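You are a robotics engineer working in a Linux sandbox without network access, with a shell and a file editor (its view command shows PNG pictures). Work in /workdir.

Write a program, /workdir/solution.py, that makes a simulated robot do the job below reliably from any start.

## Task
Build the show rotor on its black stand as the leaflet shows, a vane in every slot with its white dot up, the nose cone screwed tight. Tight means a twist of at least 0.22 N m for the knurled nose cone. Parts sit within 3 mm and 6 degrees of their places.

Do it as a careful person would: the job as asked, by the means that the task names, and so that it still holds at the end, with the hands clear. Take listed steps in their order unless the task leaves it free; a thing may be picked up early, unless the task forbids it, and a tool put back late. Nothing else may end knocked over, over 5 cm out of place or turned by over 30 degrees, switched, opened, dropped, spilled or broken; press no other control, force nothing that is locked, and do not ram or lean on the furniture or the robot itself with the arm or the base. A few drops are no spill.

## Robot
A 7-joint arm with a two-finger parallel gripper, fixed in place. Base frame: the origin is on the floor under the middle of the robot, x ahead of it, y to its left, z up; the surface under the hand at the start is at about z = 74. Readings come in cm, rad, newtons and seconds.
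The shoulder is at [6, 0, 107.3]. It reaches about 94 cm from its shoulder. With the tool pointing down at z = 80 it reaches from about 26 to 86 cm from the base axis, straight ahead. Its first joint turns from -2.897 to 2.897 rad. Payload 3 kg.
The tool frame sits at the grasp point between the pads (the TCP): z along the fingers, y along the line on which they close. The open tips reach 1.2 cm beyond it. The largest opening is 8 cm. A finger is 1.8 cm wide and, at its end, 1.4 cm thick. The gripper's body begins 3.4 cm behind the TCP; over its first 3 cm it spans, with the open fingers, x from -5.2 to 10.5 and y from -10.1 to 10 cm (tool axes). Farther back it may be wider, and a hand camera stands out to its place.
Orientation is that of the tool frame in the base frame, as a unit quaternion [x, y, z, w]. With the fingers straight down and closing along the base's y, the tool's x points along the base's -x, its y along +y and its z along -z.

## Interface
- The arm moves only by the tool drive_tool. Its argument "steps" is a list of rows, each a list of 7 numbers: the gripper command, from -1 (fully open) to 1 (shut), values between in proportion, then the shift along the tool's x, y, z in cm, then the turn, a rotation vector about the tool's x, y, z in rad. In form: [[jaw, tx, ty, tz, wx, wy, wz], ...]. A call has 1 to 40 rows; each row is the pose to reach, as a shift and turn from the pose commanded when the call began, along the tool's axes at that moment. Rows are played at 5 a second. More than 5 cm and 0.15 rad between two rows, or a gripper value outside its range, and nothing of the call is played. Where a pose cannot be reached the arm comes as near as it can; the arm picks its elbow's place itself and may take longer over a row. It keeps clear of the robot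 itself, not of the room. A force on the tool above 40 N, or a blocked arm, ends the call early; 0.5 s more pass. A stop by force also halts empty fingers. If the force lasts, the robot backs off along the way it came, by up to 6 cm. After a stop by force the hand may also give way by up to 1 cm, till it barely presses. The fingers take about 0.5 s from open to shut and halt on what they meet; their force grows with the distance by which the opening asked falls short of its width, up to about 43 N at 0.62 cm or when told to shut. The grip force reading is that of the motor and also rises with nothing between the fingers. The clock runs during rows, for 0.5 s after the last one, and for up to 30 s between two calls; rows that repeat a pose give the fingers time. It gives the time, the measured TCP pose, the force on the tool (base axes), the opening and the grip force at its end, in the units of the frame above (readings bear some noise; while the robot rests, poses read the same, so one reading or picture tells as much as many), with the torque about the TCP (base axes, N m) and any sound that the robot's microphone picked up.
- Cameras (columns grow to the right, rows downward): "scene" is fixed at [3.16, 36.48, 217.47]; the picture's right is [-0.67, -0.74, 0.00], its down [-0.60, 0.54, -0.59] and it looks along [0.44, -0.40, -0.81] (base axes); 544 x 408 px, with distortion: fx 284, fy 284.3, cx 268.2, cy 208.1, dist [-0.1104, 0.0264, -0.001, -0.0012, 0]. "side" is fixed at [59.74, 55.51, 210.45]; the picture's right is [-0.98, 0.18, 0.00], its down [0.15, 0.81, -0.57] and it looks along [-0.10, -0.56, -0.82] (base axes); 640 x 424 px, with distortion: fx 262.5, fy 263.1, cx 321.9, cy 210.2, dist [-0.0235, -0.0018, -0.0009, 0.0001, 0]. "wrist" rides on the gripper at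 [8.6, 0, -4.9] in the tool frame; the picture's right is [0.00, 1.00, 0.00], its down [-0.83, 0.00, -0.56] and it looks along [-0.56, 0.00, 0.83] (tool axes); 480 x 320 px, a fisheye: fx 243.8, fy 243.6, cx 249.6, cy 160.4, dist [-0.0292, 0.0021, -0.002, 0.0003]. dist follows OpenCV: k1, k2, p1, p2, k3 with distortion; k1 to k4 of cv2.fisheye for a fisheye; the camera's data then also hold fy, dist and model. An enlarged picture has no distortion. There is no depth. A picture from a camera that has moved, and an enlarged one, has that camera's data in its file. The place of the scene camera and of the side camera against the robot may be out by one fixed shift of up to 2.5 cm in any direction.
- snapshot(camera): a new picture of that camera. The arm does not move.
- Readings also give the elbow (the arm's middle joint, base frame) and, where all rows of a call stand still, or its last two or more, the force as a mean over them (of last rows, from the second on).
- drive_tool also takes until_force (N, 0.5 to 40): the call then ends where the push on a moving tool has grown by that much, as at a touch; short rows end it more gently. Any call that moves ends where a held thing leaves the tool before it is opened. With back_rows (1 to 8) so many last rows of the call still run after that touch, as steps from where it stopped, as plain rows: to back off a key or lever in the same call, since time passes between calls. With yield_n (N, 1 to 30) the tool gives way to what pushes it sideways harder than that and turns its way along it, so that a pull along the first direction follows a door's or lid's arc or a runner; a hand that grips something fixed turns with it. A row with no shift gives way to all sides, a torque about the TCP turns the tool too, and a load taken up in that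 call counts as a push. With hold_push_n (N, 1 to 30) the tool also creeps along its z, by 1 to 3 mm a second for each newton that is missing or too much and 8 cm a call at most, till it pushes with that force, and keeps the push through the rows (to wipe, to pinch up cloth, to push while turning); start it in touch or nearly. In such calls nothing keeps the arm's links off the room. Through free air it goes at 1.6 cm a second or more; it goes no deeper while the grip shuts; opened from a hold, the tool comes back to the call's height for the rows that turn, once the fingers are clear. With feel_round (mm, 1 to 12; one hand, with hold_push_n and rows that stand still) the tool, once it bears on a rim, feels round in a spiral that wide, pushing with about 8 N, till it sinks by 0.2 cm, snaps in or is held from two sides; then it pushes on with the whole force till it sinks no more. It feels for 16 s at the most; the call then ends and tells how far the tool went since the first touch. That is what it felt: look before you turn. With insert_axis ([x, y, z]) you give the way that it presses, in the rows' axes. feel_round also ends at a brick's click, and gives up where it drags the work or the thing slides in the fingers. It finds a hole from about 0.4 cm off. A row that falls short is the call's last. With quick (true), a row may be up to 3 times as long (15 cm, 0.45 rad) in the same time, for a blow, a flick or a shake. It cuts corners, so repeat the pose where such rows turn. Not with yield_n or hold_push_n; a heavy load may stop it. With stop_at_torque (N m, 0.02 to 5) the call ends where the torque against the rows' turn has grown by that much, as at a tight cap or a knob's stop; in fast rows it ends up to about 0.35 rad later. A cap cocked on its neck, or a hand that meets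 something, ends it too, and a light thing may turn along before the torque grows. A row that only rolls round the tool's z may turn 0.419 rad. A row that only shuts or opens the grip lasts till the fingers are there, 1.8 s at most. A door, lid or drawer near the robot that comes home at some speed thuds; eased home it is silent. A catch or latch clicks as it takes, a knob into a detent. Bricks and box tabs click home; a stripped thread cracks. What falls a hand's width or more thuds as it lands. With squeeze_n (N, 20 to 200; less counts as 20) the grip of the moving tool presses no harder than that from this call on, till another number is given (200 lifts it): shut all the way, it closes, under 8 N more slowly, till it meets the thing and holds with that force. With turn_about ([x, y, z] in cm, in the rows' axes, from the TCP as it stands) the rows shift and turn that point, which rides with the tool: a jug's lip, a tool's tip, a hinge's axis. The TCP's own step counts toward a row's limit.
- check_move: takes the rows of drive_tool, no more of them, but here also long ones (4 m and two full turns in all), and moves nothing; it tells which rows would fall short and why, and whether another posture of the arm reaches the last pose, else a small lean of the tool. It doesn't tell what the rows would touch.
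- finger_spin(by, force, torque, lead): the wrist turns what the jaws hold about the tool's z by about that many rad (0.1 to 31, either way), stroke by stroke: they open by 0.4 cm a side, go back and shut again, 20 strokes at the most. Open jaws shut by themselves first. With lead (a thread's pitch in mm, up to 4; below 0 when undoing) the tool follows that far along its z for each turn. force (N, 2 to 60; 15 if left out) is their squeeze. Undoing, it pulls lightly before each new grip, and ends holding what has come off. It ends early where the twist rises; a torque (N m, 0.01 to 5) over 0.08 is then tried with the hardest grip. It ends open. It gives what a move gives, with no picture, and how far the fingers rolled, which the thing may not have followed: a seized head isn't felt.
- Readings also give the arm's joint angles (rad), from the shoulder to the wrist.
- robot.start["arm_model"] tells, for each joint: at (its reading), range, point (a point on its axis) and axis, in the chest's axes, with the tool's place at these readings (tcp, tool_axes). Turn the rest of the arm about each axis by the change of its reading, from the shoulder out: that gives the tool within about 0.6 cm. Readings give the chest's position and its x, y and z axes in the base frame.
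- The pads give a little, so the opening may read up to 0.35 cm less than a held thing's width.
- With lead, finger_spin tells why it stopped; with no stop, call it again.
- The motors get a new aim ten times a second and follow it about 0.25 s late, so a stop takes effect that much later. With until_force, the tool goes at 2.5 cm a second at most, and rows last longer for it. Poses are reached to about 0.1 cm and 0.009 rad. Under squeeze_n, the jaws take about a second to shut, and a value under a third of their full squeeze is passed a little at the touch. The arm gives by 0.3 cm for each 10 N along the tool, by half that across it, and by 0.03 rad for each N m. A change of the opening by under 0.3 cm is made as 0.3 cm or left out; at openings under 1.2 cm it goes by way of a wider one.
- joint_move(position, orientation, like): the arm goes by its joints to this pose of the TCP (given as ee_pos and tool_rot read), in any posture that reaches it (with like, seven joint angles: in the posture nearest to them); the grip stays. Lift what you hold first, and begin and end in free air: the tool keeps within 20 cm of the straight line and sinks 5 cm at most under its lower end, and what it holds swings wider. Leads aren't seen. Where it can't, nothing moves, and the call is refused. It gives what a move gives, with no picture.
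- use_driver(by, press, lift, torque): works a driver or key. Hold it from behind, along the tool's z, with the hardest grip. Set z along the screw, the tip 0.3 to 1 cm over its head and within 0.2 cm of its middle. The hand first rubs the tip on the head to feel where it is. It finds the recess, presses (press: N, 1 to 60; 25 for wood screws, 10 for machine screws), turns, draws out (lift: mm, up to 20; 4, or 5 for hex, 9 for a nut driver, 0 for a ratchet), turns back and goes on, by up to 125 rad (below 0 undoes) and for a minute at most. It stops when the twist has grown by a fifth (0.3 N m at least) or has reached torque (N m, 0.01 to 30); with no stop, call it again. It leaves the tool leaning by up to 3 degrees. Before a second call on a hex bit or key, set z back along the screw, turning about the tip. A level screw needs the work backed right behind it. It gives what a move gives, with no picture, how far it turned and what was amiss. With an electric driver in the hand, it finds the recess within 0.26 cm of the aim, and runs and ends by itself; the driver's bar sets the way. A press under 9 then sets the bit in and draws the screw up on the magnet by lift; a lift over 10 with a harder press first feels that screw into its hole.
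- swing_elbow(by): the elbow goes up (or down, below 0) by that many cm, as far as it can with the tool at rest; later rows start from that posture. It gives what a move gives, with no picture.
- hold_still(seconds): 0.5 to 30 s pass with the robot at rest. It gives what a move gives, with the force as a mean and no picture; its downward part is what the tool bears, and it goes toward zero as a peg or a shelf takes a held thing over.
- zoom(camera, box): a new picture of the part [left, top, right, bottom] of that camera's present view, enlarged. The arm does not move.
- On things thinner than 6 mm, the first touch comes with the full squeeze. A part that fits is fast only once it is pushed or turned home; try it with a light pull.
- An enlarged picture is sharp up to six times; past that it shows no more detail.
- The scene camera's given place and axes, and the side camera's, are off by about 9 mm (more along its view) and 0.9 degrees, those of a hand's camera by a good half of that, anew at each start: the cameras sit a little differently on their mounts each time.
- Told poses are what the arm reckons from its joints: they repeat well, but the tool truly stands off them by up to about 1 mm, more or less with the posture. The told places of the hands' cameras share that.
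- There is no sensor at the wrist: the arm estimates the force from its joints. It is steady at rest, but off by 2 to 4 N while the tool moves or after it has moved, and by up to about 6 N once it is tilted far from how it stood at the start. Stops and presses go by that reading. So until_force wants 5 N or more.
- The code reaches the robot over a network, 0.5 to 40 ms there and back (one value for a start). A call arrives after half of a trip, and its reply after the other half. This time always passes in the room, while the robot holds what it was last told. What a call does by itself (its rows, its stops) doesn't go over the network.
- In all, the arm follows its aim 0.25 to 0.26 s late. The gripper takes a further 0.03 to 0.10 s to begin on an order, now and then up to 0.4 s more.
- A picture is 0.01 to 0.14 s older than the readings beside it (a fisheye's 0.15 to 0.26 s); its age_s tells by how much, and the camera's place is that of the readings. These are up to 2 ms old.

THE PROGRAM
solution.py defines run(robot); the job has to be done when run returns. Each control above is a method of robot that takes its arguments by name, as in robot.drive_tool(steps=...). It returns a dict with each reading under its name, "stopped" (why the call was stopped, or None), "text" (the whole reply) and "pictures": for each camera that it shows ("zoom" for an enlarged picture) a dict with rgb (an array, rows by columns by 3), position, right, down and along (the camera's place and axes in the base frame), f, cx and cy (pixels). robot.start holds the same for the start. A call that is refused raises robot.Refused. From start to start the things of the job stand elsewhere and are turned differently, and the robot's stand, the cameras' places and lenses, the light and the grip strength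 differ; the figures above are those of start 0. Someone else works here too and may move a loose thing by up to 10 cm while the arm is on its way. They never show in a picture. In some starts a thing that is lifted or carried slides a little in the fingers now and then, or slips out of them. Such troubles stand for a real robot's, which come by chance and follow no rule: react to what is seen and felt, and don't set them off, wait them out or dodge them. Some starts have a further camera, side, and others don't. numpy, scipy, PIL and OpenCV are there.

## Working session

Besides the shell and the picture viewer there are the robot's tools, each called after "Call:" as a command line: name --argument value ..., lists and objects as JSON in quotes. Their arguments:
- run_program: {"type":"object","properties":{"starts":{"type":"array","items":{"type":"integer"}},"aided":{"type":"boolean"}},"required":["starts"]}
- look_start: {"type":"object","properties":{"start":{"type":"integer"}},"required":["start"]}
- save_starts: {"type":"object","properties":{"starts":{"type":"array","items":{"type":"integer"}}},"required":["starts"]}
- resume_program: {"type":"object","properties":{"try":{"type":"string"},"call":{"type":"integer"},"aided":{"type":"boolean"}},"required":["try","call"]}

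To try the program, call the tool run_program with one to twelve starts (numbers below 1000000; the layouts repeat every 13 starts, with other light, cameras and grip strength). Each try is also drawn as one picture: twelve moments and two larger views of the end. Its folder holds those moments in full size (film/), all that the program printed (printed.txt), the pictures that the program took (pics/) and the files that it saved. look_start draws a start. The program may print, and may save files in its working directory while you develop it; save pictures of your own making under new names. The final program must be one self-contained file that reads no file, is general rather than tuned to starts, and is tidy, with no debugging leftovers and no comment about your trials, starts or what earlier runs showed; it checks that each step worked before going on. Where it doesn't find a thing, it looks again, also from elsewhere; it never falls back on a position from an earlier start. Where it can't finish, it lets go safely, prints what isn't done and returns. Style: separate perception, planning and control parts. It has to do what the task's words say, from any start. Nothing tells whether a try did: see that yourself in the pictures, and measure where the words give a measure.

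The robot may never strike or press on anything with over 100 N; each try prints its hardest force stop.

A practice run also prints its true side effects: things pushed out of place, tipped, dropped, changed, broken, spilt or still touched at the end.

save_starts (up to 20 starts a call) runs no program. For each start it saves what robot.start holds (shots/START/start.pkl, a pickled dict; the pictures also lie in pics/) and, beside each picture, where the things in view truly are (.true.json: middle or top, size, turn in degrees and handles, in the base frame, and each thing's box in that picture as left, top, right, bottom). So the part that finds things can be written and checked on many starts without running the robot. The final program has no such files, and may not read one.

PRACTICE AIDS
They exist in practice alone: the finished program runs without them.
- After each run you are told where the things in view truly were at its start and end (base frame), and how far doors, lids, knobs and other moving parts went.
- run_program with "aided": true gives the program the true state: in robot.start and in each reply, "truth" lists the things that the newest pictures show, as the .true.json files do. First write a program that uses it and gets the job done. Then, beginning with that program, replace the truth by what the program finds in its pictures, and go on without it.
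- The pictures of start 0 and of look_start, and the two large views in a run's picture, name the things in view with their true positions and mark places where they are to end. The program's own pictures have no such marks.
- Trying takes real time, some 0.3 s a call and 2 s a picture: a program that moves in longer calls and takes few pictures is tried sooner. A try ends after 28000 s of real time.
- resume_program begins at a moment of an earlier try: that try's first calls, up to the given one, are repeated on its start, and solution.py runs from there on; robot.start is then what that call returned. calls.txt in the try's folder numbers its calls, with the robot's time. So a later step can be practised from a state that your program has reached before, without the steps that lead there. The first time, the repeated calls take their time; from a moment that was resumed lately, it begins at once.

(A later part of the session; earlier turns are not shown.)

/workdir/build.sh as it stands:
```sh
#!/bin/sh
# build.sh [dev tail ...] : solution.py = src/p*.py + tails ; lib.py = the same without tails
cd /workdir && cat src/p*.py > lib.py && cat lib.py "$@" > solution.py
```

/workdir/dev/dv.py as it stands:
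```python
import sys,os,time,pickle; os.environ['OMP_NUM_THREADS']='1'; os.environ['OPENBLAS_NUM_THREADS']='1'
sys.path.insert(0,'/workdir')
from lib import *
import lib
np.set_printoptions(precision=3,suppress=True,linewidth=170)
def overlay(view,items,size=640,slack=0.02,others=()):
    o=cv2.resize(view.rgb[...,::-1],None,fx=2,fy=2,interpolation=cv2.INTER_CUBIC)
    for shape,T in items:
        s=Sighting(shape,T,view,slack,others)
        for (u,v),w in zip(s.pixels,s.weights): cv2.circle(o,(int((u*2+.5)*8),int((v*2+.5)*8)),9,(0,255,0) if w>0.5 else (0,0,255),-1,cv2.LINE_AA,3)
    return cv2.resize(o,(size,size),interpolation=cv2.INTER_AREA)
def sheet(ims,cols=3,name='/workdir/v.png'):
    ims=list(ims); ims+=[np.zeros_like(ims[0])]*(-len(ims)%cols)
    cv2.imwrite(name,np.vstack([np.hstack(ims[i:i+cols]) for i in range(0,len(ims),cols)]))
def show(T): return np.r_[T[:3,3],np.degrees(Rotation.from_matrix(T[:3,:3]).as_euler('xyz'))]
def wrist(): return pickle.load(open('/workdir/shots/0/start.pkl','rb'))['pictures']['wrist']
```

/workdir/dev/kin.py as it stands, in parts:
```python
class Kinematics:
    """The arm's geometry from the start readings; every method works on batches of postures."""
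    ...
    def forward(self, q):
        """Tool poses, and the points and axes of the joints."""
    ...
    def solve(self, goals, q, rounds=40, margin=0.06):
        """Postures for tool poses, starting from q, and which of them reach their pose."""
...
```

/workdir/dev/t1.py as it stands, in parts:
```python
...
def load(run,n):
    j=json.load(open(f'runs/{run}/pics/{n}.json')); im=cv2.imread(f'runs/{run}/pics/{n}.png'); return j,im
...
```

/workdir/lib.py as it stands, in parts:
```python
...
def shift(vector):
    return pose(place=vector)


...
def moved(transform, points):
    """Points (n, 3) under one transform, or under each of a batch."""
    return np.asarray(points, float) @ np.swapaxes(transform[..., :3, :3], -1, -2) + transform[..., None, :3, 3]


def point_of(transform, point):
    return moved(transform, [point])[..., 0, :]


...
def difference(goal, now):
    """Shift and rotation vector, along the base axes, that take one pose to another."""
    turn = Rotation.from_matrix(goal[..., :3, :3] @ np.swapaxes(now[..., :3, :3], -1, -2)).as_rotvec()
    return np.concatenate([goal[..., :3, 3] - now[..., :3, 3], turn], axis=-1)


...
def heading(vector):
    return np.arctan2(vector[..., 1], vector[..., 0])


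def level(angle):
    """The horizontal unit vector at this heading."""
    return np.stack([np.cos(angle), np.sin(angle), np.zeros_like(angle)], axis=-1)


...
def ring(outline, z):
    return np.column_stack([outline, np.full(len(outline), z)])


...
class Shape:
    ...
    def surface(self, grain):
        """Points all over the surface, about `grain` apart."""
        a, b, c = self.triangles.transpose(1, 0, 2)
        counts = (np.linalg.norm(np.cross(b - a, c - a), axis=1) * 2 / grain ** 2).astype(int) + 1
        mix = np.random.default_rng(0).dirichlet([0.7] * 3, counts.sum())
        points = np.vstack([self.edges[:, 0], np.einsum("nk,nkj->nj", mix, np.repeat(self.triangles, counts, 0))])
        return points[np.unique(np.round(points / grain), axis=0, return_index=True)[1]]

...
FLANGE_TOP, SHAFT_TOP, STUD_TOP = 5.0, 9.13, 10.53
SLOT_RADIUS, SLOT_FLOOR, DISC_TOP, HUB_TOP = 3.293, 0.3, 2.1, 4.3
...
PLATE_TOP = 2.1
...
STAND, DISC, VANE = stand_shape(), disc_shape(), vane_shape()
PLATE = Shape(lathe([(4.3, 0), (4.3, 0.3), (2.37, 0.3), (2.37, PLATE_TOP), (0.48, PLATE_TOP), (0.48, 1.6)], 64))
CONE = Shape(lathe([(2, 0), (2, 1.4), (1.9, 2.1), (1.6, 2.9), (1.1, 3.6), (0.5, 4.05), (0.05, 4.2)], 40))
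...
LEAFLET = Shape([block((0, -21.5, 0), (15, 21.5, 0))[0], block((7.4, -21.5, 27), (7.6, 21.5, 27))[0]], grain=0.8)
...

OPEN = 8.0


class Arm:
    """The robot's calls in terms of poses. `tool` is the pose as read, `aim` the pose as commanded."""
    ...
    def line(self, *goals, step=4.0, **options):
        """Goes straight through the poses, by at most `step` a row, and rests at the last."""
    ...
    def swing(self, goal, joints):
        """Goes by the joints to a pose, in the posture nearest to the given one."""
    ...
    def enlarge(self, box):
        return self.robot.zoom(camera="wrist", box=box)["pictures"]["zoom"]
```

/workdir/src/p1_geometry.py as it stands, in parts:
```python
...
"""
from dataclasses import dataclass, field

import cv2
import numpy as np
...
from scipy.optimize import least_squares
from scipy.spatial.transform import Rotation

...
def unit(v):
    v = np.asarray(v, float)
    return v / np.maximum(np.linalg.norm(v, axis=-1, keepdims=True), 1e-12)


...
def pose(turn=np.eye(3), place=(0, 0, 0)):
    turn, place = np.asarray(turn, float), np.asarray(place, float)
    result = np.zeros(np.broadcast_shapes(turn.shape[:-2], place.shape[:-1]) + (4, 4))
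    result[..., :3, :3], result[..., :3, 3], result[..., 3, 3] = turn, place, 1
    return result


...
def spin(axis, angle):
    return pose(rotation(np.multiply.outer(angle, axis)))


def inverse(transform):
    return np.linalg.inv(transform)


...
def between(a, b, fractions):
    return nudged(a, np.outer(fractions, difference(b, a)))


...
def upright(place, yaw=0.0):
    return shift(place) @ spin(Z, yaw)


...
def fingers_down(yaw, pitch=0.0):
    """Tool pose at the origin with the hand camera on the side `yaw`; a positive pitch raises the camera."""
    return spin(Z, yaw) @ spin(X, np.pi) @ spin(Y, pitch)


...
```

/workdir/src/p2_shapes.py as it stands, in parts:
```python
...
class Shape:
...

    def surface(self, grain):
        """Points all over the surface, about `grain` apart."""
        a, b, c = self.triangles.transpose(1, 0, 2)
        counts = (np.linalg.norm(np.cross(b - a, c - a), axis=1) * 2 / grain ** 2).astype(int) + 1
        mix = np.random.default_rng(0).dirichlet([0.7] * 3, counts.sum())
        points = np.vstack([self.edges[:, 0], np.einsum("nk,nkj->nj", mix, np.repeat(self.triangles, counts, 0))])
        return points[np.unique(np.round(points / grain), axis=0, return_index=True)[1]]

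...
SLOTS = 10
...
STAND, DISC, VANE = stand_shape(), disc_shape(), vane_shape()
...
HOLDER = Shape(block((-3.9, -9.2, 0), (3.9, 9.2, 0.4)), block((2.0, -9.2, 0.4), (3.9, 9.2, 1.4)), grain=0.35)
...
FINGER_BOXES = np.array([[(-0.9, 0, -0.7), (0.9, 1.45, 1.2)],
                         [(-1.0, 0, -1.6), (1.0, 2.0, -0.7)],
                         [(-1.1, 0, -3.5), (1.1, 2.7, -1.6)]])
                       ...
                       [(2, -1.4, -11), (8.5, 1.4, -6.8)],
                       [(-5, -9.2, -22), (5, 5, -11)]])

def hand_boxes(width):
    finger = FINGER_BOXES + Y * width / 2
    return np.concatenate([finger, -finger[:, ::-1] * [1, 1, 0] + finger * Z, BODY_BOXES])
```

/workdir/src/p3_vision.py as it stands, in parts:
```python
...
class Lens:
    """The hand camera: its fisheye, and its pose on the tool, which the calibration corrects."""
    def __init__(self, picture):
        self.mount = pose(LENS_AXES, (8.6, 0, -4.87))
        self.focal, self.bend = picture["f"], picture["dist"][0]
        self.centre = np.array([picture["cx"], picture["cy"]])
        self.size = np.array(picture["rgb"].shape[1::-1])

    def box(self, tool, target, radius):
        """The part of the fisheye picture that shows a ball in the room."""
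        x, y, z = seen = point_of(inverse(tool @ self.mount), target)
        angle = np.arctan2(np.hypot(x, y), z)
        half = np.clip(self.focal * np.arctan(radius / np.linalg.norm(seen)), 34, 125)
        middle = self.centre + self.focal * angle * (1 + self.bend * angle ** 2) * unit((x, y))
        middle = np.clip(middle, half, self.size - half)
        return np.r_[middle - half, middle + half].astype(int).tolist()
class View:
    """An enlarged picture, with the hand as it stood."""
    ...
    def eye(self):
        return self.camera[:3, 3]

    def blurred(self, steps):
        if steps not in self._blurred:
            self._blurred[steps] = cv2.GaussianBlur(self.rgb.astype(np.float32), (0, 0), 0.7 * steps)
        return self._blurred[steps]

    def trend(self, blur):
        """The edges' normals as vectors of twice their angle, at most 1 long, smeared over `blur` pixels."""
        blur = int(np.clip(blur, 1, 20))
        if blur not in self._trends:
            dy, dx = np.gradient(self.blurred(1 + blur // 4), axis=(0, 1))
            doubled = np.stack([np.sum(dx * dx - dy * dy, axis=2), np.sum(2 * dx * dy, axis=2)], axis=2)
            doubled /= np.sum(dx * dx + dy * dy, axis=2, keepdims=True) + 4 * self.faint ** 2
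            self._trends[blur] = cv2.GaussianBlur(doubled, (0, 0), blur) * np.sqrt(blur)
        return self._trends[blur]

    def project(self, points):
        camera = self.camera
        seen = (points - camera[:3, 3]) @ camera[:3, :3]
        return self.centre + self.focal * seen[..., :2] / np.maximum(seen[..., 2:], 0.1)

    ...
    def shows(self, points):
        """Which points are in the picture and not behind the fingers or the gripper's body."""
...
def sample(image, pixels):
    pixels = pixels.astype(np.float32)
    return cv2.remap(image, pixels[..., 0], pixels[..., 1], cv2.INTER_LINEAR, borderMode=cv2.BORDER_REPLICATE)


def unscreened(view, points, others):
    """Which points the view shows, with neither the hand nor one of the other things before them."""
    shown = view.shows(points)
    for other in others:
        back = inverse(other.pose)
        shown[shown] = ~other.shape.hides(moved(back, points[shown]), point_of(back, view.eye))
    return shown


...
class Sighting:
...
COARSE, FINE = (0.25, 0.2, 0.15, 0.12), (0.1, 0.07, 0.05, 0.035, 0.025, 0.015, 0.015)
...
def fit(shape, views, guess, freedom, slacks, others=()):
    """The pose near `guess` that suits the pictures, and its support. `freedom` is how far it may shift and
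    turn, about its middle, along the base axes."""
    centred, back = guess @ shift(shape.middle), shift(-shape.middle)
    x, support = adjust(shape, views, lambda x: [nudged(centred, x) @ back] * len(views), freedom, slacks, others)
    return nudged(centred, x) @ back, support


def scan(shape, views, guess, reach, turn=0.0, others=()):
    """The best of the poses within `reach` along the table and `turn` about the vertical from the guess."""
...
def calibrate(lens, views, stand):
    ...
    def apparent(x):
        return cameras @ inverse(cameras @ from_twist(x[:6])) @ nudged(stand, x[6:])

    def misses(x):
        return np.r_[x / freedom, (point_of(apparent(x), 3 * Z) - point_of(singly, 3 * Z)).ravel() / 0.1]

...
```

View /workdir/v.png

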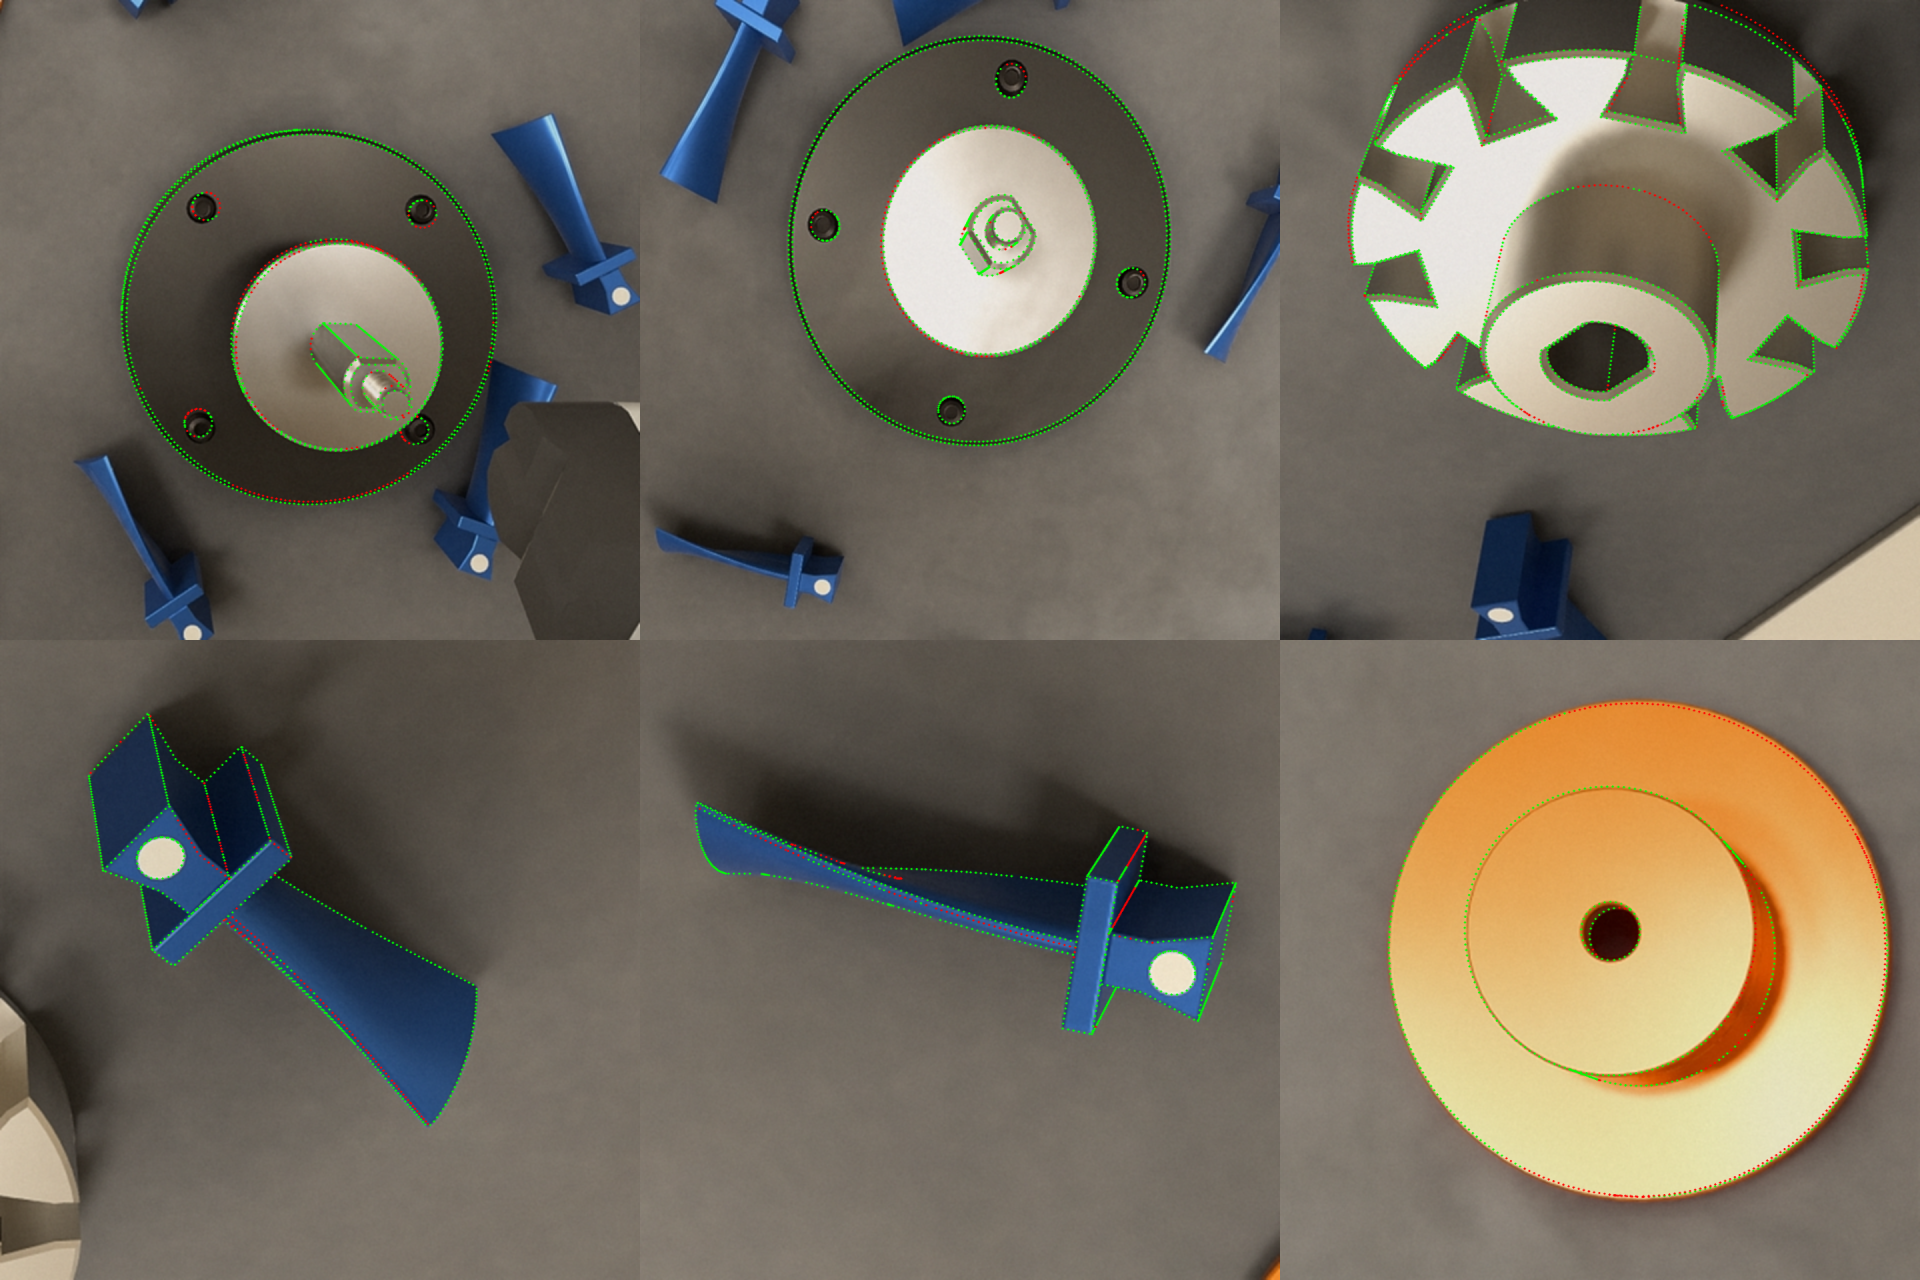

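```bash
cd /workdir && python3 - <<'EOF'
p='src/p3_vision.py'; s=open(p).read()
s=s.replace('''        return np.r_[x / freedom, (point_of(apparent(x), 3 * Z) - point_of(singly, 3 * Z)).ravel() / 0.1]''',
'''        gaps = difference(apparent(x) @ shift(3 * Z), singly @ shift(3 * Z))
        return np.r_[x / freedom, (gaps / [0.05, 0.05, 0.05, 0.005, 0.005, 0.01]).ravel()]''')
open(p,'w').write(s)
EOF
git mv 2>/dev/null; mv src/p5_control.py src/p6_control.py
cat > src/p4_finding.py <<'EOF'
# ======================================================================================================
# Perception: finding the things on the table
# ======================================================================================================


@dataclass(eq=False)
class Thing:
    shape: Shape
    pose: np.ndarray

    @property
    def middle(self):
        return point_of(self.pose, self.shape.middle)

    @property
    def cloud(self):
        return moved(self.pose, self.shape.cloud)


def resting(shape, poses, height):
    """The poses raised or lowered until the shape's lowest point is at this height."""
    lowest = moved(poses, shape.edges[:, 0])[..., 2].min(axis=-1)
    return shift(np.multiply.outer(height - lowest, Z)) @ poses


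def blueness(view):
    """+1 where the picture has a vane's blue, -1 where it clearly has not."""
    red, _, blue = np.moveaxis(view.blurred(1) / view.lens.cast, 2, 0)
    return np.clip(((blue - red) / (blue + red + 12) - 0.17) / 0.08, -1, 1)


def paleness(view):
    """+1 where the picture is much lighter than the table, -1 where it is not."""
    light = view.blurred(1).max(axis=2)
    return np.clip((light / np.percentile(light, 40) - 1.4) / 0.2, -1, 1)


class Ground:
    """A level square of cells round a point, onto which pictures are laid."""

    def __init__(self, centre, reach, cell):
        self.centre, self.cell, self.half = np.asarray(centre, float), cell, int(reach / cell)
        steps = np.arange(-self.half, self.half + 1) * cell
        self.points = self.centre + np.stack(np.meshgrid(steps, steps, [0], indexing="ij"), axis=-1)[:, :, 0]

    def shadows(self, clouds, eye):
        """For each cloud, the cells in front of which the eye sees it."""
        rays = clouds - eye
        spots = eye[:2] + rays[..., :2] * (self.centre[2] - eye[2]) / np.minimum(rays[..., 2:], -0.1)
        cells = np.clip(np.round((spots - self.centre[:2]) / self.cell) + self.half + 1, 0, 2 * self.half + 2)
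        masks = np.zeros((len(clouds), 2 * self.half + 3, 2 * self.half + 3), np.uint8)
        masks[np.arange(len(clouds))[:, None], cells[..., 0].astype(int), cells[..., 1].astype(int)] = 1
        return masks[:, 1:-1, 1:-1]

    def outline_of(self, thing, eye):
        """The cells that a thing covers, with a little to spare."""
        mask = self.shadows(thing.cloud[None], eye)[0]
        size = int((2.5 if thing.shape is LEAFLET else 0.5) / self.cell) | 1
        mask = cv2.morphologyEx(mask, cv2.MORPH_CLOSE, np.ones((size + 2, size + 2)))
        return cv2.dilate(mask, np.ones((3, 3))) > 0

    def lay(self, view, image):
        """The picture's values at the cells, and which cells it shows."""
        return sample(image, view.project(self.points)), view.shows(self.points)

    def evidence(self, views, colour, others):
        """One map of a colour for each view; 0 where the view shows nothing, or one of the other things."""
        maps = []
        for view in views:
            values, shown = self.lay(view, colour(view))
            for other in others:
                shown &= ~self.outline_of(other, view.eye)
            maps.append((values * shown).astype(np.float32))
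        return np.array(maps)

    def peaks(self, values, apart_by, count):
        """The places of the highest values, and those values."""
        tops = np.argwhere((values == ndimage.maximum_filter(values, int(2 * apart_by / self.cell) + 1)) & (values > 0))
        tops = tops[np.argsort(-values[tuple(tops.T)])[:count]]
        return self.points[tuple(tops.T)], values[tuple(tops.T)]


def slide(shape, poses, views, colour, others, centre, reach, cell):
    """Slides each pose, which stands at the centre, to where its silhouette covers most of a colour.
    Gives the poses, best first, and the balance of each: 1 if it covers that colour alone."""
    stencil = Ground(centre, 1.6 * shape.radius, cell)
    ground = Ground(centre, 1.6 * shape.radius + reach, cell)
    clouds = moved(poses, shape.surface(0.7 * cell))
    scores, areas = 0, 1
    for view, evidence in zip(views, ground.evidence(views, colour, others)):
        if evidence.max() > 0:
            masks = [cv2.morphologyEx(mask, cv2.MORPH_CLOSE, np.ones((3, 3))).astype(np.float32)
                     for mask in stencil.shadows(clouds, view.eye)]
            scores += np.array([cv2.matchTemplate(evidence, mask, cv2.TM_CCORR) for mask in masks])
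            areas += np.mean(np.sum(masks, axis=(1, 2)))
    if np.isscalar(scores):
        return poses, np.zeros(len(poses))
    flat = scores.reshape(len(poses), -1)
    steps = np.column_stack(np.unravel_index(flat.argmax(axis=1), scores.shape[1:])) - ground.half + stencil.half
    order = np.argsort(-flat.max(axis=1))
    return (shift(ring(steps * cell, 0)) @ poses)[order], flat.max(axis=1)[order] / areas


def ring_votes(rings, views, centre, reach, others):
    """Likely places, on the centre's level, of a thing with these level rings (radius, height)."""
    votes = 0
    for radius, height in rings:
        ground = Ground(centre + height * Z, reach, 0.3)
        offsets = Ground(np.zeros(3), radius + 1, 0.3).points
        band = np.exp(-0.5 * ((np.linalg.norm(offsets, axis=2) - radius) / 0.25) ** 2)
        kernels = level(2 * heading(offsets)) * (band / band.sum())[..., None]
        for view in views:
            colours, shown = ground.lay(view, view.blurred(1))
            for other in others:
                shown &= ~ground.outline_of(other, view.eye)
            trend = doubled_normals(*np.gradient(colours, axis=(0, 1)), 8) * shown[..., None]
            votes = votes + sum(cv2.filter2D(trend[..., k], -1, kernels[..., k]) for k in (0, 1))
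    return ground.peaks(votes, 2, 5)[0] - height * Z


RINGS = {STAND: [(6.15, 0.9), (3, FLANGE_TOP)], DISC: [(4.5, DISC_TOP), (1.85, HUB_TOP)],
         PLATE: [(4.3, 0.2), (2.37, PLATE_TOP)], CONE: [(1.95, 0.5), (1.9, 1.7)]}
EOF
python3 - <<'EOF'
p='/workdir/src/p3_vision.py'; s=open(p).read()
s=s.replace('''            doubled = np.stack([np.sum(dx * dx - dy * dy, axis=2), np.sum(2 * dx * dy, axis=2)], axis=2)
            doubled /= np.sum(dx * dx + dy * dy, axis=2, keepdims=True) + 4 * self.faint ** 2
            self._trends[blur] = cv2.GaussianBlur(doubled, (0, 0), blur) * np.sqrt(blur)''','''            self._trends[blur] = cv2.GaussianBlur(doubled_normals(dx, dy, 2 * self.faint), (0, 0), blur)''')
s=s.replace('''"""The edges' normals as vectors of twice their angle, at most 1 long, smeared over `blur` pixels."""''','''"""The doubled normals of the picture's edges, smeared over `blur` pixels."""''')
s=s.replace('''def unscreened(''','''def doubled_normals(dx, dy, faint):
    """Colour gradients as vectors of twice their angle, 1 long at edges much stronger than `faint`."""
    doubled = np.stack([np.sum(dx * dx - dy * dy, axis=2), np.sum(2 * dx * dy, axis=2)], axis=2)
    return doubled / (np.sum(dx * dx + dy * dy, axis=2, keepdims=True) + faint ** 2)


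def unscreened(''')
s=s.replace('''        self.size = np.array(picture["rgb"].shape[1::-1])

    def box''','''        self.size = np.array(picture["rgb"].shape[1::-1])
        self.cast = np.ones(3, np.float32)

    def balance(self, views):
        """Takes the colour cast from pictures that mostly show the grey table."""
        grey = np.median(np.concatenate([view.rgb[::4, ::4] for view in views]), axis=(0, 1))
        self.cast = (grey / grey.mean()).astype(np.float32)

    def box''')
open(p,'w').write(s)
EOF
./build.sh
cat > dev/t9.py <<'EOF'
from dv import *
ims=[]
for s in map(int,sys.argv[1:]):
    D=pickle.load(open(f'runs/007_start{s}/log.pkl','rb')); lens=Lens(wrist())
    V=[View(l['pic'],lens,l['tool'][:3,3],l['width']) for l in D['log']]; lens.balance(V)
    tr=D['start']['truth']; c=np.median([t['centre'] for t in tr],0); c[2]=74
    out=[]
    for sh,name in ((STAND,''),(DISC,'slotted'),(PLATE,'locking'),(CONE,'knurled')):
        t=time.time(); P=ring_votes(RINGS[sh],V[1:],c,55,[])
        T=[x['centre'] for x in tr if name and x['name'].startswith(name)]
        out.append((name[:3],np.round(np.linalg.norm(P[:,:2]-T[0][:2],axis=1),1) if T else P[0,:2].round(1)))
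    print(s,lens.cast,out,'%.1f'%(time.time()-t))
    g=Ground(c,55,0.3)
    b=g.evidence(V[1:],blueness,[]).sum(0); p=g.evidence(V[1:],paleness,[]).sum(0)
    ims.append(np.clip(np.dstack([b,p,p])*42+128,0,255).astype('u1')[::-1,::-1])
sheet(ims,4)
EOF
python3 dev/t9.py 1 2 3 4 5 6 7 8 9 10 11 12
```

```text
1 [1.095 0.989 0.916] [('', array([50.2, 45.1])), ('slo', array([26.9, 25.7,  0.5, 40.6, 24.3])), ('loc', array([ 0.4, 16.2, 28.2, 37.6, 20.3])), ('knu', array([15.8,  0.2, 42. , 55.1, 22.2]))] 1.8
2 [1.055 0.981 0.964] [('', array([57.3, 16.9])), ('slo', array([34.1, 28.4, 52.6,  1.2, 45. ])), ('loc', array([ 0.9, 17.3, 39.2, 23.5, 29.9])), ('knu', array([ 0.5, 26.3, 19.1, 26.5, 22.8]))] 2.0
3 [1.063 1.008 0.929] [('', array([57.2, 15.7])), ('slo', array([21.7,  0.4, 47.4, 33.1, 41.2])), ('loc', array([ 0.6, 23.1, 47.7, 34.5, 18.7])), ('knu', array([59.5, 15.6, 24.2, 41.6,  0.8]))] 1.9
4 [1.074 1.    0.926] [('', array([56.6, 20. ])), ('slo', array([58. , 35.6,  2. , 23.7, 49.1])), ('loc', array([ 1.5, 15.1, 32.4, 12.1, 20.5])), ('knu', array([ 1.2, 14.9, 32.7, 32. , 31.4]))] 2.0
5 [1.047 0.997 0.956] [('', array([57. , 16.8])), ('slo', array([25.4, 23.6,  1. , 55.4, 47.9])), ('loc', array([ 0.6, 47. , 31.1, 20.6, 18.2])), ('knu', array([ 0.2, 24.4, 11.1, 60.2, 45.1]))] 2.2
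6 [1.058 1.016 0.926] [('', array([57.9, 15.6])), ('slo', array([27. ,  0.6, 55.4, 36. , 31.3])), ('loc', array([ 0.4, 16. , 36.1, 37.5, 36.9])), ('knu', array([41.3,  1. , 20.8, 48.5, 30.7]))] 2.3
7 [1.003 1.028 0.97 ] [('', array([ 62.4, -19.3])), ('slo', array([51.9,  0.7, 15.8, 40.8, 30.1])), ('loc', array([ 0.7, 39.8, 52.7, 62.3, 15.6])), ('knu', array([17.8,  1. , 46.2, 64.2, 53.8]))] 2.0
8 [1.08  1.003 0.918] [('', array([68.2,  5. ])), ('slo', array([10.8, 32.4,  1. , 29. , 26. ])), ('loc', array([ 1.1, 23.8, 24.1, 47.4, 33.6])), ('knu', array([53.5, 21. , 22.2, 29.2, 10.6]))] 2.0
9 [1.086 1.011 0.903] [('', array([61.7,  0.5])), ('slo', array([24.1, 56.6,  0.9, 60.5, 43.9])), ('loc', array([ 1.9, 40.4, 62.6, 66. , 43.4])), ('knu', array([ 0.6, 14.4, 30.8, 39.5, 27.1]))] 1.9
10 [1.014 1.022 0.964] [('', array([51.1, 44.2])), ('slo', array([17.2, 24.1,  0.8, 36.2, 20.6])), ('loc', array([ 0.6, 18.5, 18.7, 23.3, 39.5])), ('knu', array([ 1.3, 35.8, 16.5, 48.6, 35. ]))] 1.8
11 [1.052 0.994 0.953] [('', array([57.8, 16.1])), ('slo', array([36.9, 28.3,  0.4, 48.6, 41.2])), ('loc', array([ 0.3, 37.6, 40.9, 18.3, 40.1])), ('knu', array([ 0.2, 19.4, 43.7, 17.9, 55.8]))] 1.7
12 [1.07  1.029 0.901] [('', array([62.8, 25.3])), ('slo', array([54.6,  0.8, 62.1, 29.9, 55.5])), ('loc', array([ 0.8, 56.4, 54.5, 36.2, 25.5])), ('knu', array([35.6, 55. , 31.6, 53.5,  9.1]))] 1.7
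```

View /workdir/v.png

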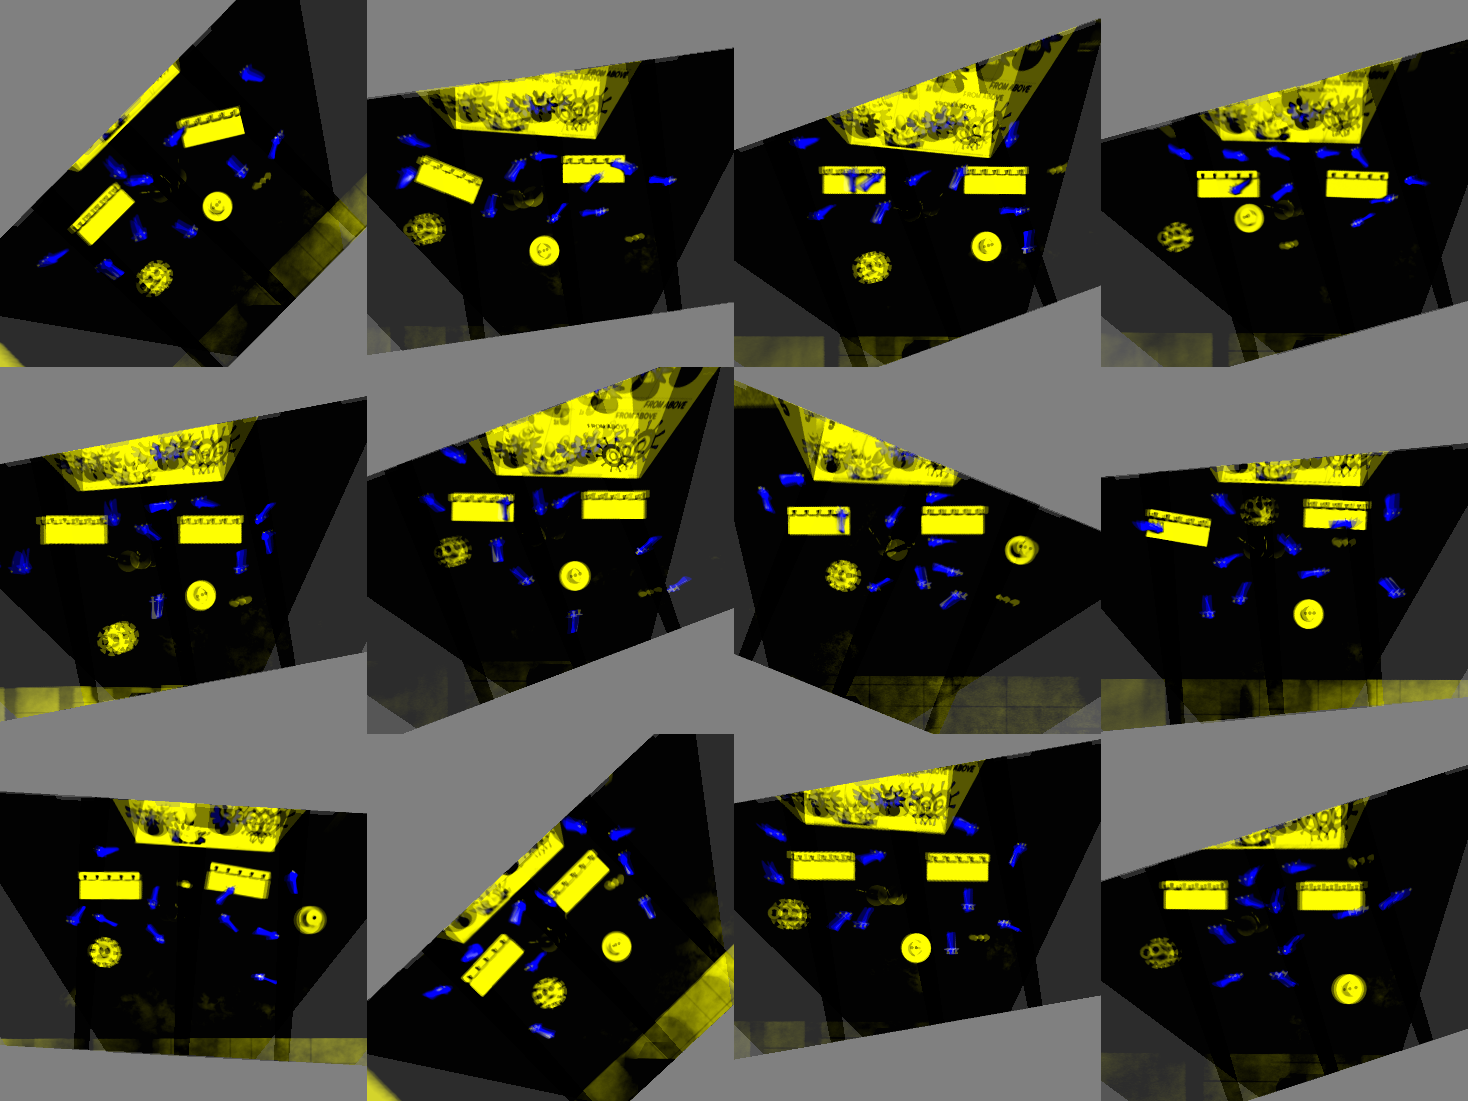

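```bash
cd /workdir && python3 - <<'EOF'
p='src/p4_finding.py'; s=open(p).read()
s+='''VANE_ATTITUDES = spin(Z, np.radians(np.arange(0, 360, 10)))[:, None] @ spin(X, np.radians(np.arange(0, 360, 30)))
ON_TABLE = (0.5, 0.5, 0.05, 0.003, 0.003, 0.2)
ANYHOW = (0.5, 0.5, 0.5, 0.2, 0.2, 0.2)


class Scene:
    """What is known to be on the table. `rotor` holds the stand and the parts that are mounted on it."""

    def __init__(self):
        self.table = 74.0
        self.rotor, self.loose, self.furniture = [], [], []

    @property
    def stand(self):
        return self.rotor[0]

    @property
    def things(self):
        return self.rotor + self.loose + self.furniture

    def besides(self, thing):
        return [other for other in self.things if other is not thing]

    def on_table(self, point):
        return np.array([point[0], point[1], self.table])

    def screens(self, thing=None):
        """The things whose place in a picture says nothing about a vane's colour."""
        return [other for other in self.besides(thing) if other.shape not in (HOLDER, STAND)]

    def find_round(self, shape, views, centre, reach):
        """The best place for a round thing near the centre, and its support."""
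        others, best = [other for other in self.things if other.shape is not HOLDER], (None, 0)
        for place in ring_votes(RINGS[shape], views, self.on_table(centre), reach, others):
            near = [view for view in views if view.shows(place[None])[0]]
            if near:
                guess = scan(shape, near, upright(place), 1.2, np.pi / SLOTS * (shape is DISC))
                found = fit(shape, near, guess, ON_TABLE, COARSE, others)
                best = max(best, found, key=lambda result: result[1])
        return Thing(shape, best[0]), best[1]

    def find_pale(self, shape, views, yaws, cell):
        """The best place for a holder or the leaflet in the work area, and its balance of colour."""
        centre, reach = self.on_table(self.stand.middle), 42
        for yaws in (yaws, np.radians(np.arange(-8, 9, 2))):
            poses = upright(centre, yaws)
            if reach < 42:
                poses = poses @ pose(found[:3, :3])
            poses, balance = slide(shape, poses, views, paleness, self.furniture, centre, reach, cell)
            found, centre, reach = poses[0], poses[0][:3, 3], 5
        turns = [found, found @ spin(Z, np.pi)] if shape is HOLDER else [found]
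        fits = [fit(shape, views, turn, ON_TABLE, (0.6, 0.4) + COARSE, self.furniture) for turn in turns]
        return Thing(shape, max(fits, key=lambda result: result[1])[0]), balance[0]

    def match_vane(self, views, place, cell, known=None):
        """Poses of a vane near the place, best first, and their balance of colour."""
        centre = self.on_table(place) + 1.1 * Z
        poses = shift(centre) @ VANE_ATTITUDES.reshape(-1, 4, 4) @ shift(-VANE.middle)
        return slide(VANE, resting(VANE, poses, self.table), views, blueness, self.screens(known), centre, 3, cell)

    def find_vanes(self, views, centre, reach, count):
        """Adds the likeliest vanes near the centre to the loose things."""
        ground, misses = Ground(self.on_table(centre) + 1.1 * Z, reach, 0.4), []
        while count and len(misses) < 4:
            blue = ground.evidence(views, blueness, self.screens() + misses)
            blue = ndimage.gaussian_filter(np.maximum(blue, 0).sum(axis=0), 3) / np.maximum(np.sum(blue != 0, axis=0), 2)
            places, strength = ground.peaks(blue, 3, 1)
            if not len(places) or strength[0] < 0.08:
                break
            poses, balance = self.match_vane(views, places[0], 0.25)
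            (self.loose if balance[0] > 0.25 else misses).append(Thing(VANE, poses[0]))
            count -= balance[0] > 0.25

    def find_furniture(self, views):
        self.furniture = []
        away = heading(self.stand.middle - views[0].eye)
        searches = [(LEAFLET, away + np.radians(np.arange(-100, 101, 10)), 1.0)]
        for shape, yaws, cell in searches + 2 * [(HOLDER, np.radians(np.arange(0, 180, 10)), 0.5)]:
            thing, balance = self.find_pale(shape, views, yaws, cell)
            if balance > 0.2:
                self.furniture.append(thing)

    def find_parts(self, views, wanted):
        """Looks afresh for the loose parts; `wanted` lists their shapes."""
        self.loose = []
        self.find_vanes(views, self.stand.middle, 55, wanted.count(VANE))
        for shape in (PLATE, DISC, CONE):
            if shape in wanted:
                thing, support = self.find_round(shape, views, self.stand.middle, 55)
                if support > 0.3:
                    self.loose.append(thing)


'''
open(p,'w').write(s)
p='src/p2_shapes.py'; s=open(p).read()
s=s.replace('''    def surface(self, grain):''','''    @cache
    def surface(self, grain):''')
s=s.replace('''                       [(-5, -9.2, -22), (5, 5, -11)]])''','''                       [(-4.6, -9.2, -16), (4.6, 4.6, -11)],
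                       [(-6, -6, -30), (6, 6, -16)]])''')
open(p,'w').write(s)
p='src/p1_geometry.py'; s=open(p).read()
s=s.replace("from dataclasses import dataclass, field\n","from dataclasses import dataclass\nfrom functools import cache\n")
s=s.replace("from scipy.spatial.transform","from scipy.spatial import cKDTree\nfrom scipy.spatial.transform")
open(p,'w').write(s)
EOF
cat > src/p5_planning.py <<'EOF'
# ======================================================================================================
# Planning
# ======================================================================================================

OPEN = 8.0
STRETCHED_ELBOW = 0.55
HOVER = 7.0


EOF
sed -n '/^class Kinematics/,$p' dev/kin.py >> src/p5_planning.py
cat >> src/p5_planning.py <<'EOF'

    def postures(self, tools):
        """Elbow-up postures for tool poses, and how awkward each is (infinite where out of reach)."""
        bearing = heading(tools[:, :3, 3] - self.shoulder)
        middle = (self.low[6] + self.high[6]) / 2
        q = np.tile([0, 0, 0, 1.8, 0, 1.2, 0], (len(tools), 1))
        q[:, 0], q[:, 6] = bearing, (heading(tools[:, :3, 0]) - bearing - middle) % (2 * np.pi) - np.pi + middle
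        q, reached = self.solve(tools, q, margin=0.12)
        room = np.minimum(q - self.low, self.high - q).min(axis=1)
        cost = 0.3 * np.abs(q[:, 2]) + 2 * np.maximum(0, 0.3 - room) + 2 * np.maximum(0, 0.9 - q[:, 3])
        return q, np.where(reached & (np.abs(q[:, 2]) < 1.5) & (np.abs(q[:, 4]) < 1.7), cost, np.inf)


class Space:
    """The room that the hand has among some things, above the table."""

    def __init__(self, things, table):
        self.table = table
        self.points = np.vstack([moved(thing.pose, thing.shape.surface(0.8 if thing.shape is LEAFLET else 0.25))
                                 for thing in things] + [np.zeros((1, 3))]).astype(np.float32)
        self.tall = cKDTree(np.vstack([self.points[self.points[:, 2] > table + 11], np.zeros(3)]))

    def room(self, tools, boxes, most=2.0):
        """The least distance, up to `most`, between things or table and boxes that ride with the tool."""
        centres, halves = boxes.mean(axis=1), (boxes[:, 1] - boxes[:, 0]) / 2
        least = most
        for tool in tools:
            places, spans = moved(tool, centres), halves @ np.abs(tool[:3, :3]).T
            least = min(least, np.min(places[:, 2] - spans[:, 2]) - self.table + 0.1)
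            near = self.points[self.points[:, 2] > np.min(places[:, 2] - spans[:, 2]) - most]
            near = near[np.all(np.abs(near[:, :2] - tool[:2, 3]) < 30, axis=1)]
            for centre, half, place, span in zip(centres, halves, places, spans):
                close = near[np.all(np.abs(near - place) < span + most, axis=1)]
                if len(close):
                    least = min(least, (np.abs((close - place) @ tool[:3, :3]) - half).max(axis=1).min())
        return least

    def forearm_clear(self, points):
        """Whether the forearm stays off the tall things, for the joints' points of some postures."""
        return self.tall.query(np.linspace(points[:, 3], points[:, 5], 6))[0].min() > 8


def padded_hand(width, load=None):
    """The hand's boxes, those of its body with a margin, and one round the points of what it holds."""
    boxes = hand_boxes(width)
    boxes[2 * len(FINGER_BOXES):] += [[-0.25], [0.25]]
    return boxes if load is None else np.concatenate([boxes, [[load.min(axis=0), load.max(axis=0)]]])


def viewpoint(lens, target, distance, yaw, pitch, aside=0.0):
    """The tool pose that shows the target at this distance, `aside` rad to the right of the picture's middle."""
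    tool = fingers_down(yaw, pitch)
    return shift(target - point_of(tool @ lens.mount, distance * unit((np.tan(aside), 0, 1)))) @ tool


def plan_route(kinematics, space, joints, goal, goal_joints, boxes):
    """A way through free air: a pose to rise to, then postures to swing through, the last above the goal."""
    start = kinematics.forward(joints[None])[0][0]
    needed = min(1.5, space.room([start, goal], boxes) - 0.1)
    for height in space.table + np.array([0, 13, 17, 23, 32, 42]):
        ends = np.array([shift(Z * max(0, height - end[2, 3])) @ end for end in (start, goal)])
        (first, last), reached = kinematics.solve(ends, np.array([joints, goal_joints]))
        tools, points, _ = kinematics.forward(np.linspace(first, last, 4 + int(8 * np.abs(last - first).max())))
        straight = np.concatenate([between(start, ends[0], [0.3, 0.6]), between(goal, ends[1], [0.3, 0.6])])
        if (reached.all() and space.forearm_clear(points) and space.room(tools, boxes) >= needed
                and space.room(straight, boxes) >= min(needed, 0.3)):
            legs = 1 + int(np.abs(last - first)[:2].max() / 1.2)
            return ends[0], np.linspace(first, last, legs + 1)[1:], ends[1]
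    return None


EOF
python3 - <<'EOF'
p='/workdir/src/p6_control.py'; s=open(p).read()
s=s.replace("OPEN = 8.0\n\n\n","\n")
open(p,'w').write(s)
EOF
cat > src/p7_job.py <<'EOF'
# ======================================================================================================
# The job
# ======================================================================================================


class Setback(Exception):
    """A step did not go as planned."""


class Job:
    def __init__(self, robot):
        self.arm, self.kinematics = Arm(robot), Kinematics(robot.start)
        self.lens, self.scene = Lens(robot.start["pictures"]["wrist"]), Scene()
        self.held, self.grip = None, None

    def bearing(self, point):
        return heading(point - self.kinematics.shoulder)

    def space(self, without=None):
        return Space(self.scene.besides(without), self.scene.table)

    def travel(self, goal, joints=None):
        """Goes through free air to a pose."""
        if joints is None:
            (joints,), (cost,) = self.kinematics.postures(goal[None])
            if np.isinf(cost):
                raise Setback("a pose is out of reach")
        load = moved(self.grip, self.held.shape.cloud) if self.held else None
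        boxes = padded_hand(self.arm.width, load)
        route = plan_route(self.kinematics, self.space(self.held), self.arm.joints, goal, joints, boxes)
        if route is None:
            raise Setback("no free way")
        raised, postures, above = route
        if raised[2, 3] > self.arm.aim[2, 3] + 0.5:
            self.arm.line(raised)
        stops = [*self.kinematics.forward(postures)[0][:-1], above]
        if not (all(self.arm.swing(stop, q) for stop, q in zip(stops, postures)) and self.arm.line(goal)):
            raise Setback(f"the arm did not arrive ({self.arm.reply['stopped']})")

    def picture(self, box):
        return View(self.arm.enlarge(box), self.lens, self.arm.tool[:3, 3], self.arm.width)

    def look(self, target, radius):
        return self.picture(self.lens.box(self.arm.tool, target, radius))

    def overview(self, bearing, aside, out=44, height=46, pitch=0.0):
        """Two wide pictures from high above."""
        place = self.scene.on_table(self.kinematics.shoulder) + out * level(bearing) + aside * level(bearing + np.pi / 2)
        self.travel(shift(place + height * Z) @ fingers_down(bearing + np.pi, pitch))
        return [self.picture([50, 0, 265, 215]), self.picture([235, 0, 450, 215])]

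    def find_stand(self):
        ahead = self.bearing(self.arm.tool[:3, 3])
        for bearing in ahead + np.array([0, 0.9, -0.9, 1.7, -1.7]):
            views = self.overview(bearing, 0)
            stand, support = self.scene.find_round(STAND, views, self.kinematics.shoulder + 55 * level(bearing), 50)
            if support > 0.4:
                self.scene.rotor = [stand]
                return
        raise Setback("the stand was not found")

    def survey(self):
        return [view for aside in (-30, 0, 30) for view in self.overview(self.bearing(self.scene.stand.middle), aside)]

    def calibrate(self):
        stand, views = self.scene.stand, []
        target, inward = point_of(stand.pose, 4 * Z), self.bearing(stand.middle) + np.pi
        for turn, pitch, distance, aside in [(0, 0.0, 26, 0.45), (0, 0.5, 22, -0.45), (-1.5, 0.5, 30, 0.4),
                                             (-1.5, 0.1, 22, -0.1), (1.3, 0.4, 22, 0.1), (1.3, 0.0, 28, -0.4)]:
            self.travel(viewpoint(self.lens, target, distance, inward + turn, pitch, aside))
            views.append(self.look(target, 7))
        starts = [fit(STAND, views[:1], scan(STAND, views[:1], stand.pose @ spin(Z, yaw), 2, 0.3), ANYHOW, COARSE + FINE)
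                  for yaw in np.radians(np.arange(0, 180, 30))]
        stand.pose, support = calibrate(self.lens, views, max(starts, key=lambda result: result[1])[0])
        self.scene.table = stand.pose[2, 3]
        return support


EOF
cat > dev/hooks.py <<'EOF'


import pickle, time
np.set_printoptions(precision=3,suppress=True,linewidth=170)
LOG=[]
def show(T): return np.r_[T[:3,3],np.degrees(Rotation.from_matrix(T[:3,:3]).as_euler('xyz'))]
_vi=View.__init__
def _view(self,picture,lens,place,width):
    _vi(self,picture,lens,place,width); self.no=len(LOG); LOG.append(dict(pic=picture,place=np.array(place),width=width,tag=TAG[0]))
View.__init__=_view
TAG=['']
NAMES={STAND:'stand',DISC:'disc',VANE:'vane',PLATE:'plate',CONE:'cone',HOLDER:'holder',LEAFLET:'leaflet'}
def dump(job,robot,**more):
    pickle.dump(dict(log=LOG,mount=job.lens.mount,cast=job.lens.cast,table=job.scene.table,truth=robot.start.get('truth'),things=[(NAMES[t.shape],t.pose) for t in job.scene.things],**more),open('log.pkl','wb'))
EOF
cat > dev/tail_collect.py <<'EOF'
def run(robot):
    j=Job(robot); sc=j.scene
    try:
        TAG[0]='first'; j.find_stand(); TAG[0]='survey'; V=j.survey(); j.lens.balance(V)
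        t=time.process_time(); sc.find_furniture(V); t1=time.process_time()-t
        TAG[0]='cal'; sup=j.calibrate(); print('cal %.2f'%sup,show(sc.stand.pose),show(inverse(Lens(robot.start['pictures']['wrist']).mount)@j.lens.mount))
        t=time.process_time(); sc.find_furniture(V); sc.find_parts(V,[DISC,PLATE,CONE]+[VANE]*10); print([NAMES[t.shape][0] for t in sc.things],'%.1f %.1f'%(t1,time.process_time()-t))
        if abs(robot.start['ee_pos'][0]-42.92)<0.5:
            for th in sc.things:
                if th.shape in (PLATE,CONE) or th is sc.furniture[1] or th.shape is LEAFLET:
                    TAG[0]=NAMES[th.shape]; r=th.shape.radius; b=j.bearing(th.middle)+np.pi
                    for turn,pitch in ((0,0.5),(0,-0.55),(0.9,-0.1),(-0.9,-0.4),(-0.5,0.2),(1.2,-0.6)):
                        try:
                            T=viewpoint(j.lens,th.middle,max(25,1.9*r),b+turn,pitch)
                            if j.space().room([T],padded_hand(8))<1.5: continue
                            j.travel(T); j.look(th.middle,min(r,r*0.8+0.6))
                        except Setback as e: print(e)
    finally: dump(j,robot)
EOF
./build.sh dev/hooks.py dev/tail_collect.py
cat > dev/t10.py <<'EOF'
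from dv import *
ims=[]
for s in map(int,sys.argv[1:]):
    D=pickle.load(open(f'runs/007_start{s}/log.pkl','rb')); lens=Lens(wrist())
    V=[View(l['pic'],lens,l['tool'][:3,3],l['width']) for l in D['log']][1:]; lens.balance(V)
    tr=D['start']['truth']; c=np.median([t['centre'] for t in tr],0); sc=Scene()
    t=time.time(); st,sup=sc.find_round(STAND,V[2:4],c,50); sc.rotor=[st]; print(sup,time.time()-t); sc.find_furniture(V); print(time.time()-t); sc.find_parts(V,[DISC,PLATE,CONE]+[VANE]*10); print(time.time()-t,len(sc.things))
    ims+=[overlay(v,[(t.shape,t.pose) for t in sc.things],slack=0.2) for v in (V[0],V[2],V[5])]
sheet(ims,3)
EOF
python3 dev/t10.py 3 8
```

```text
0.8087249264588565 0.9193007946014404
3.6764111518859863
64.57580924034119 16
0.8013516262579145 1.0410802364349365
4.236544609069824
81.88858485221863 16
```

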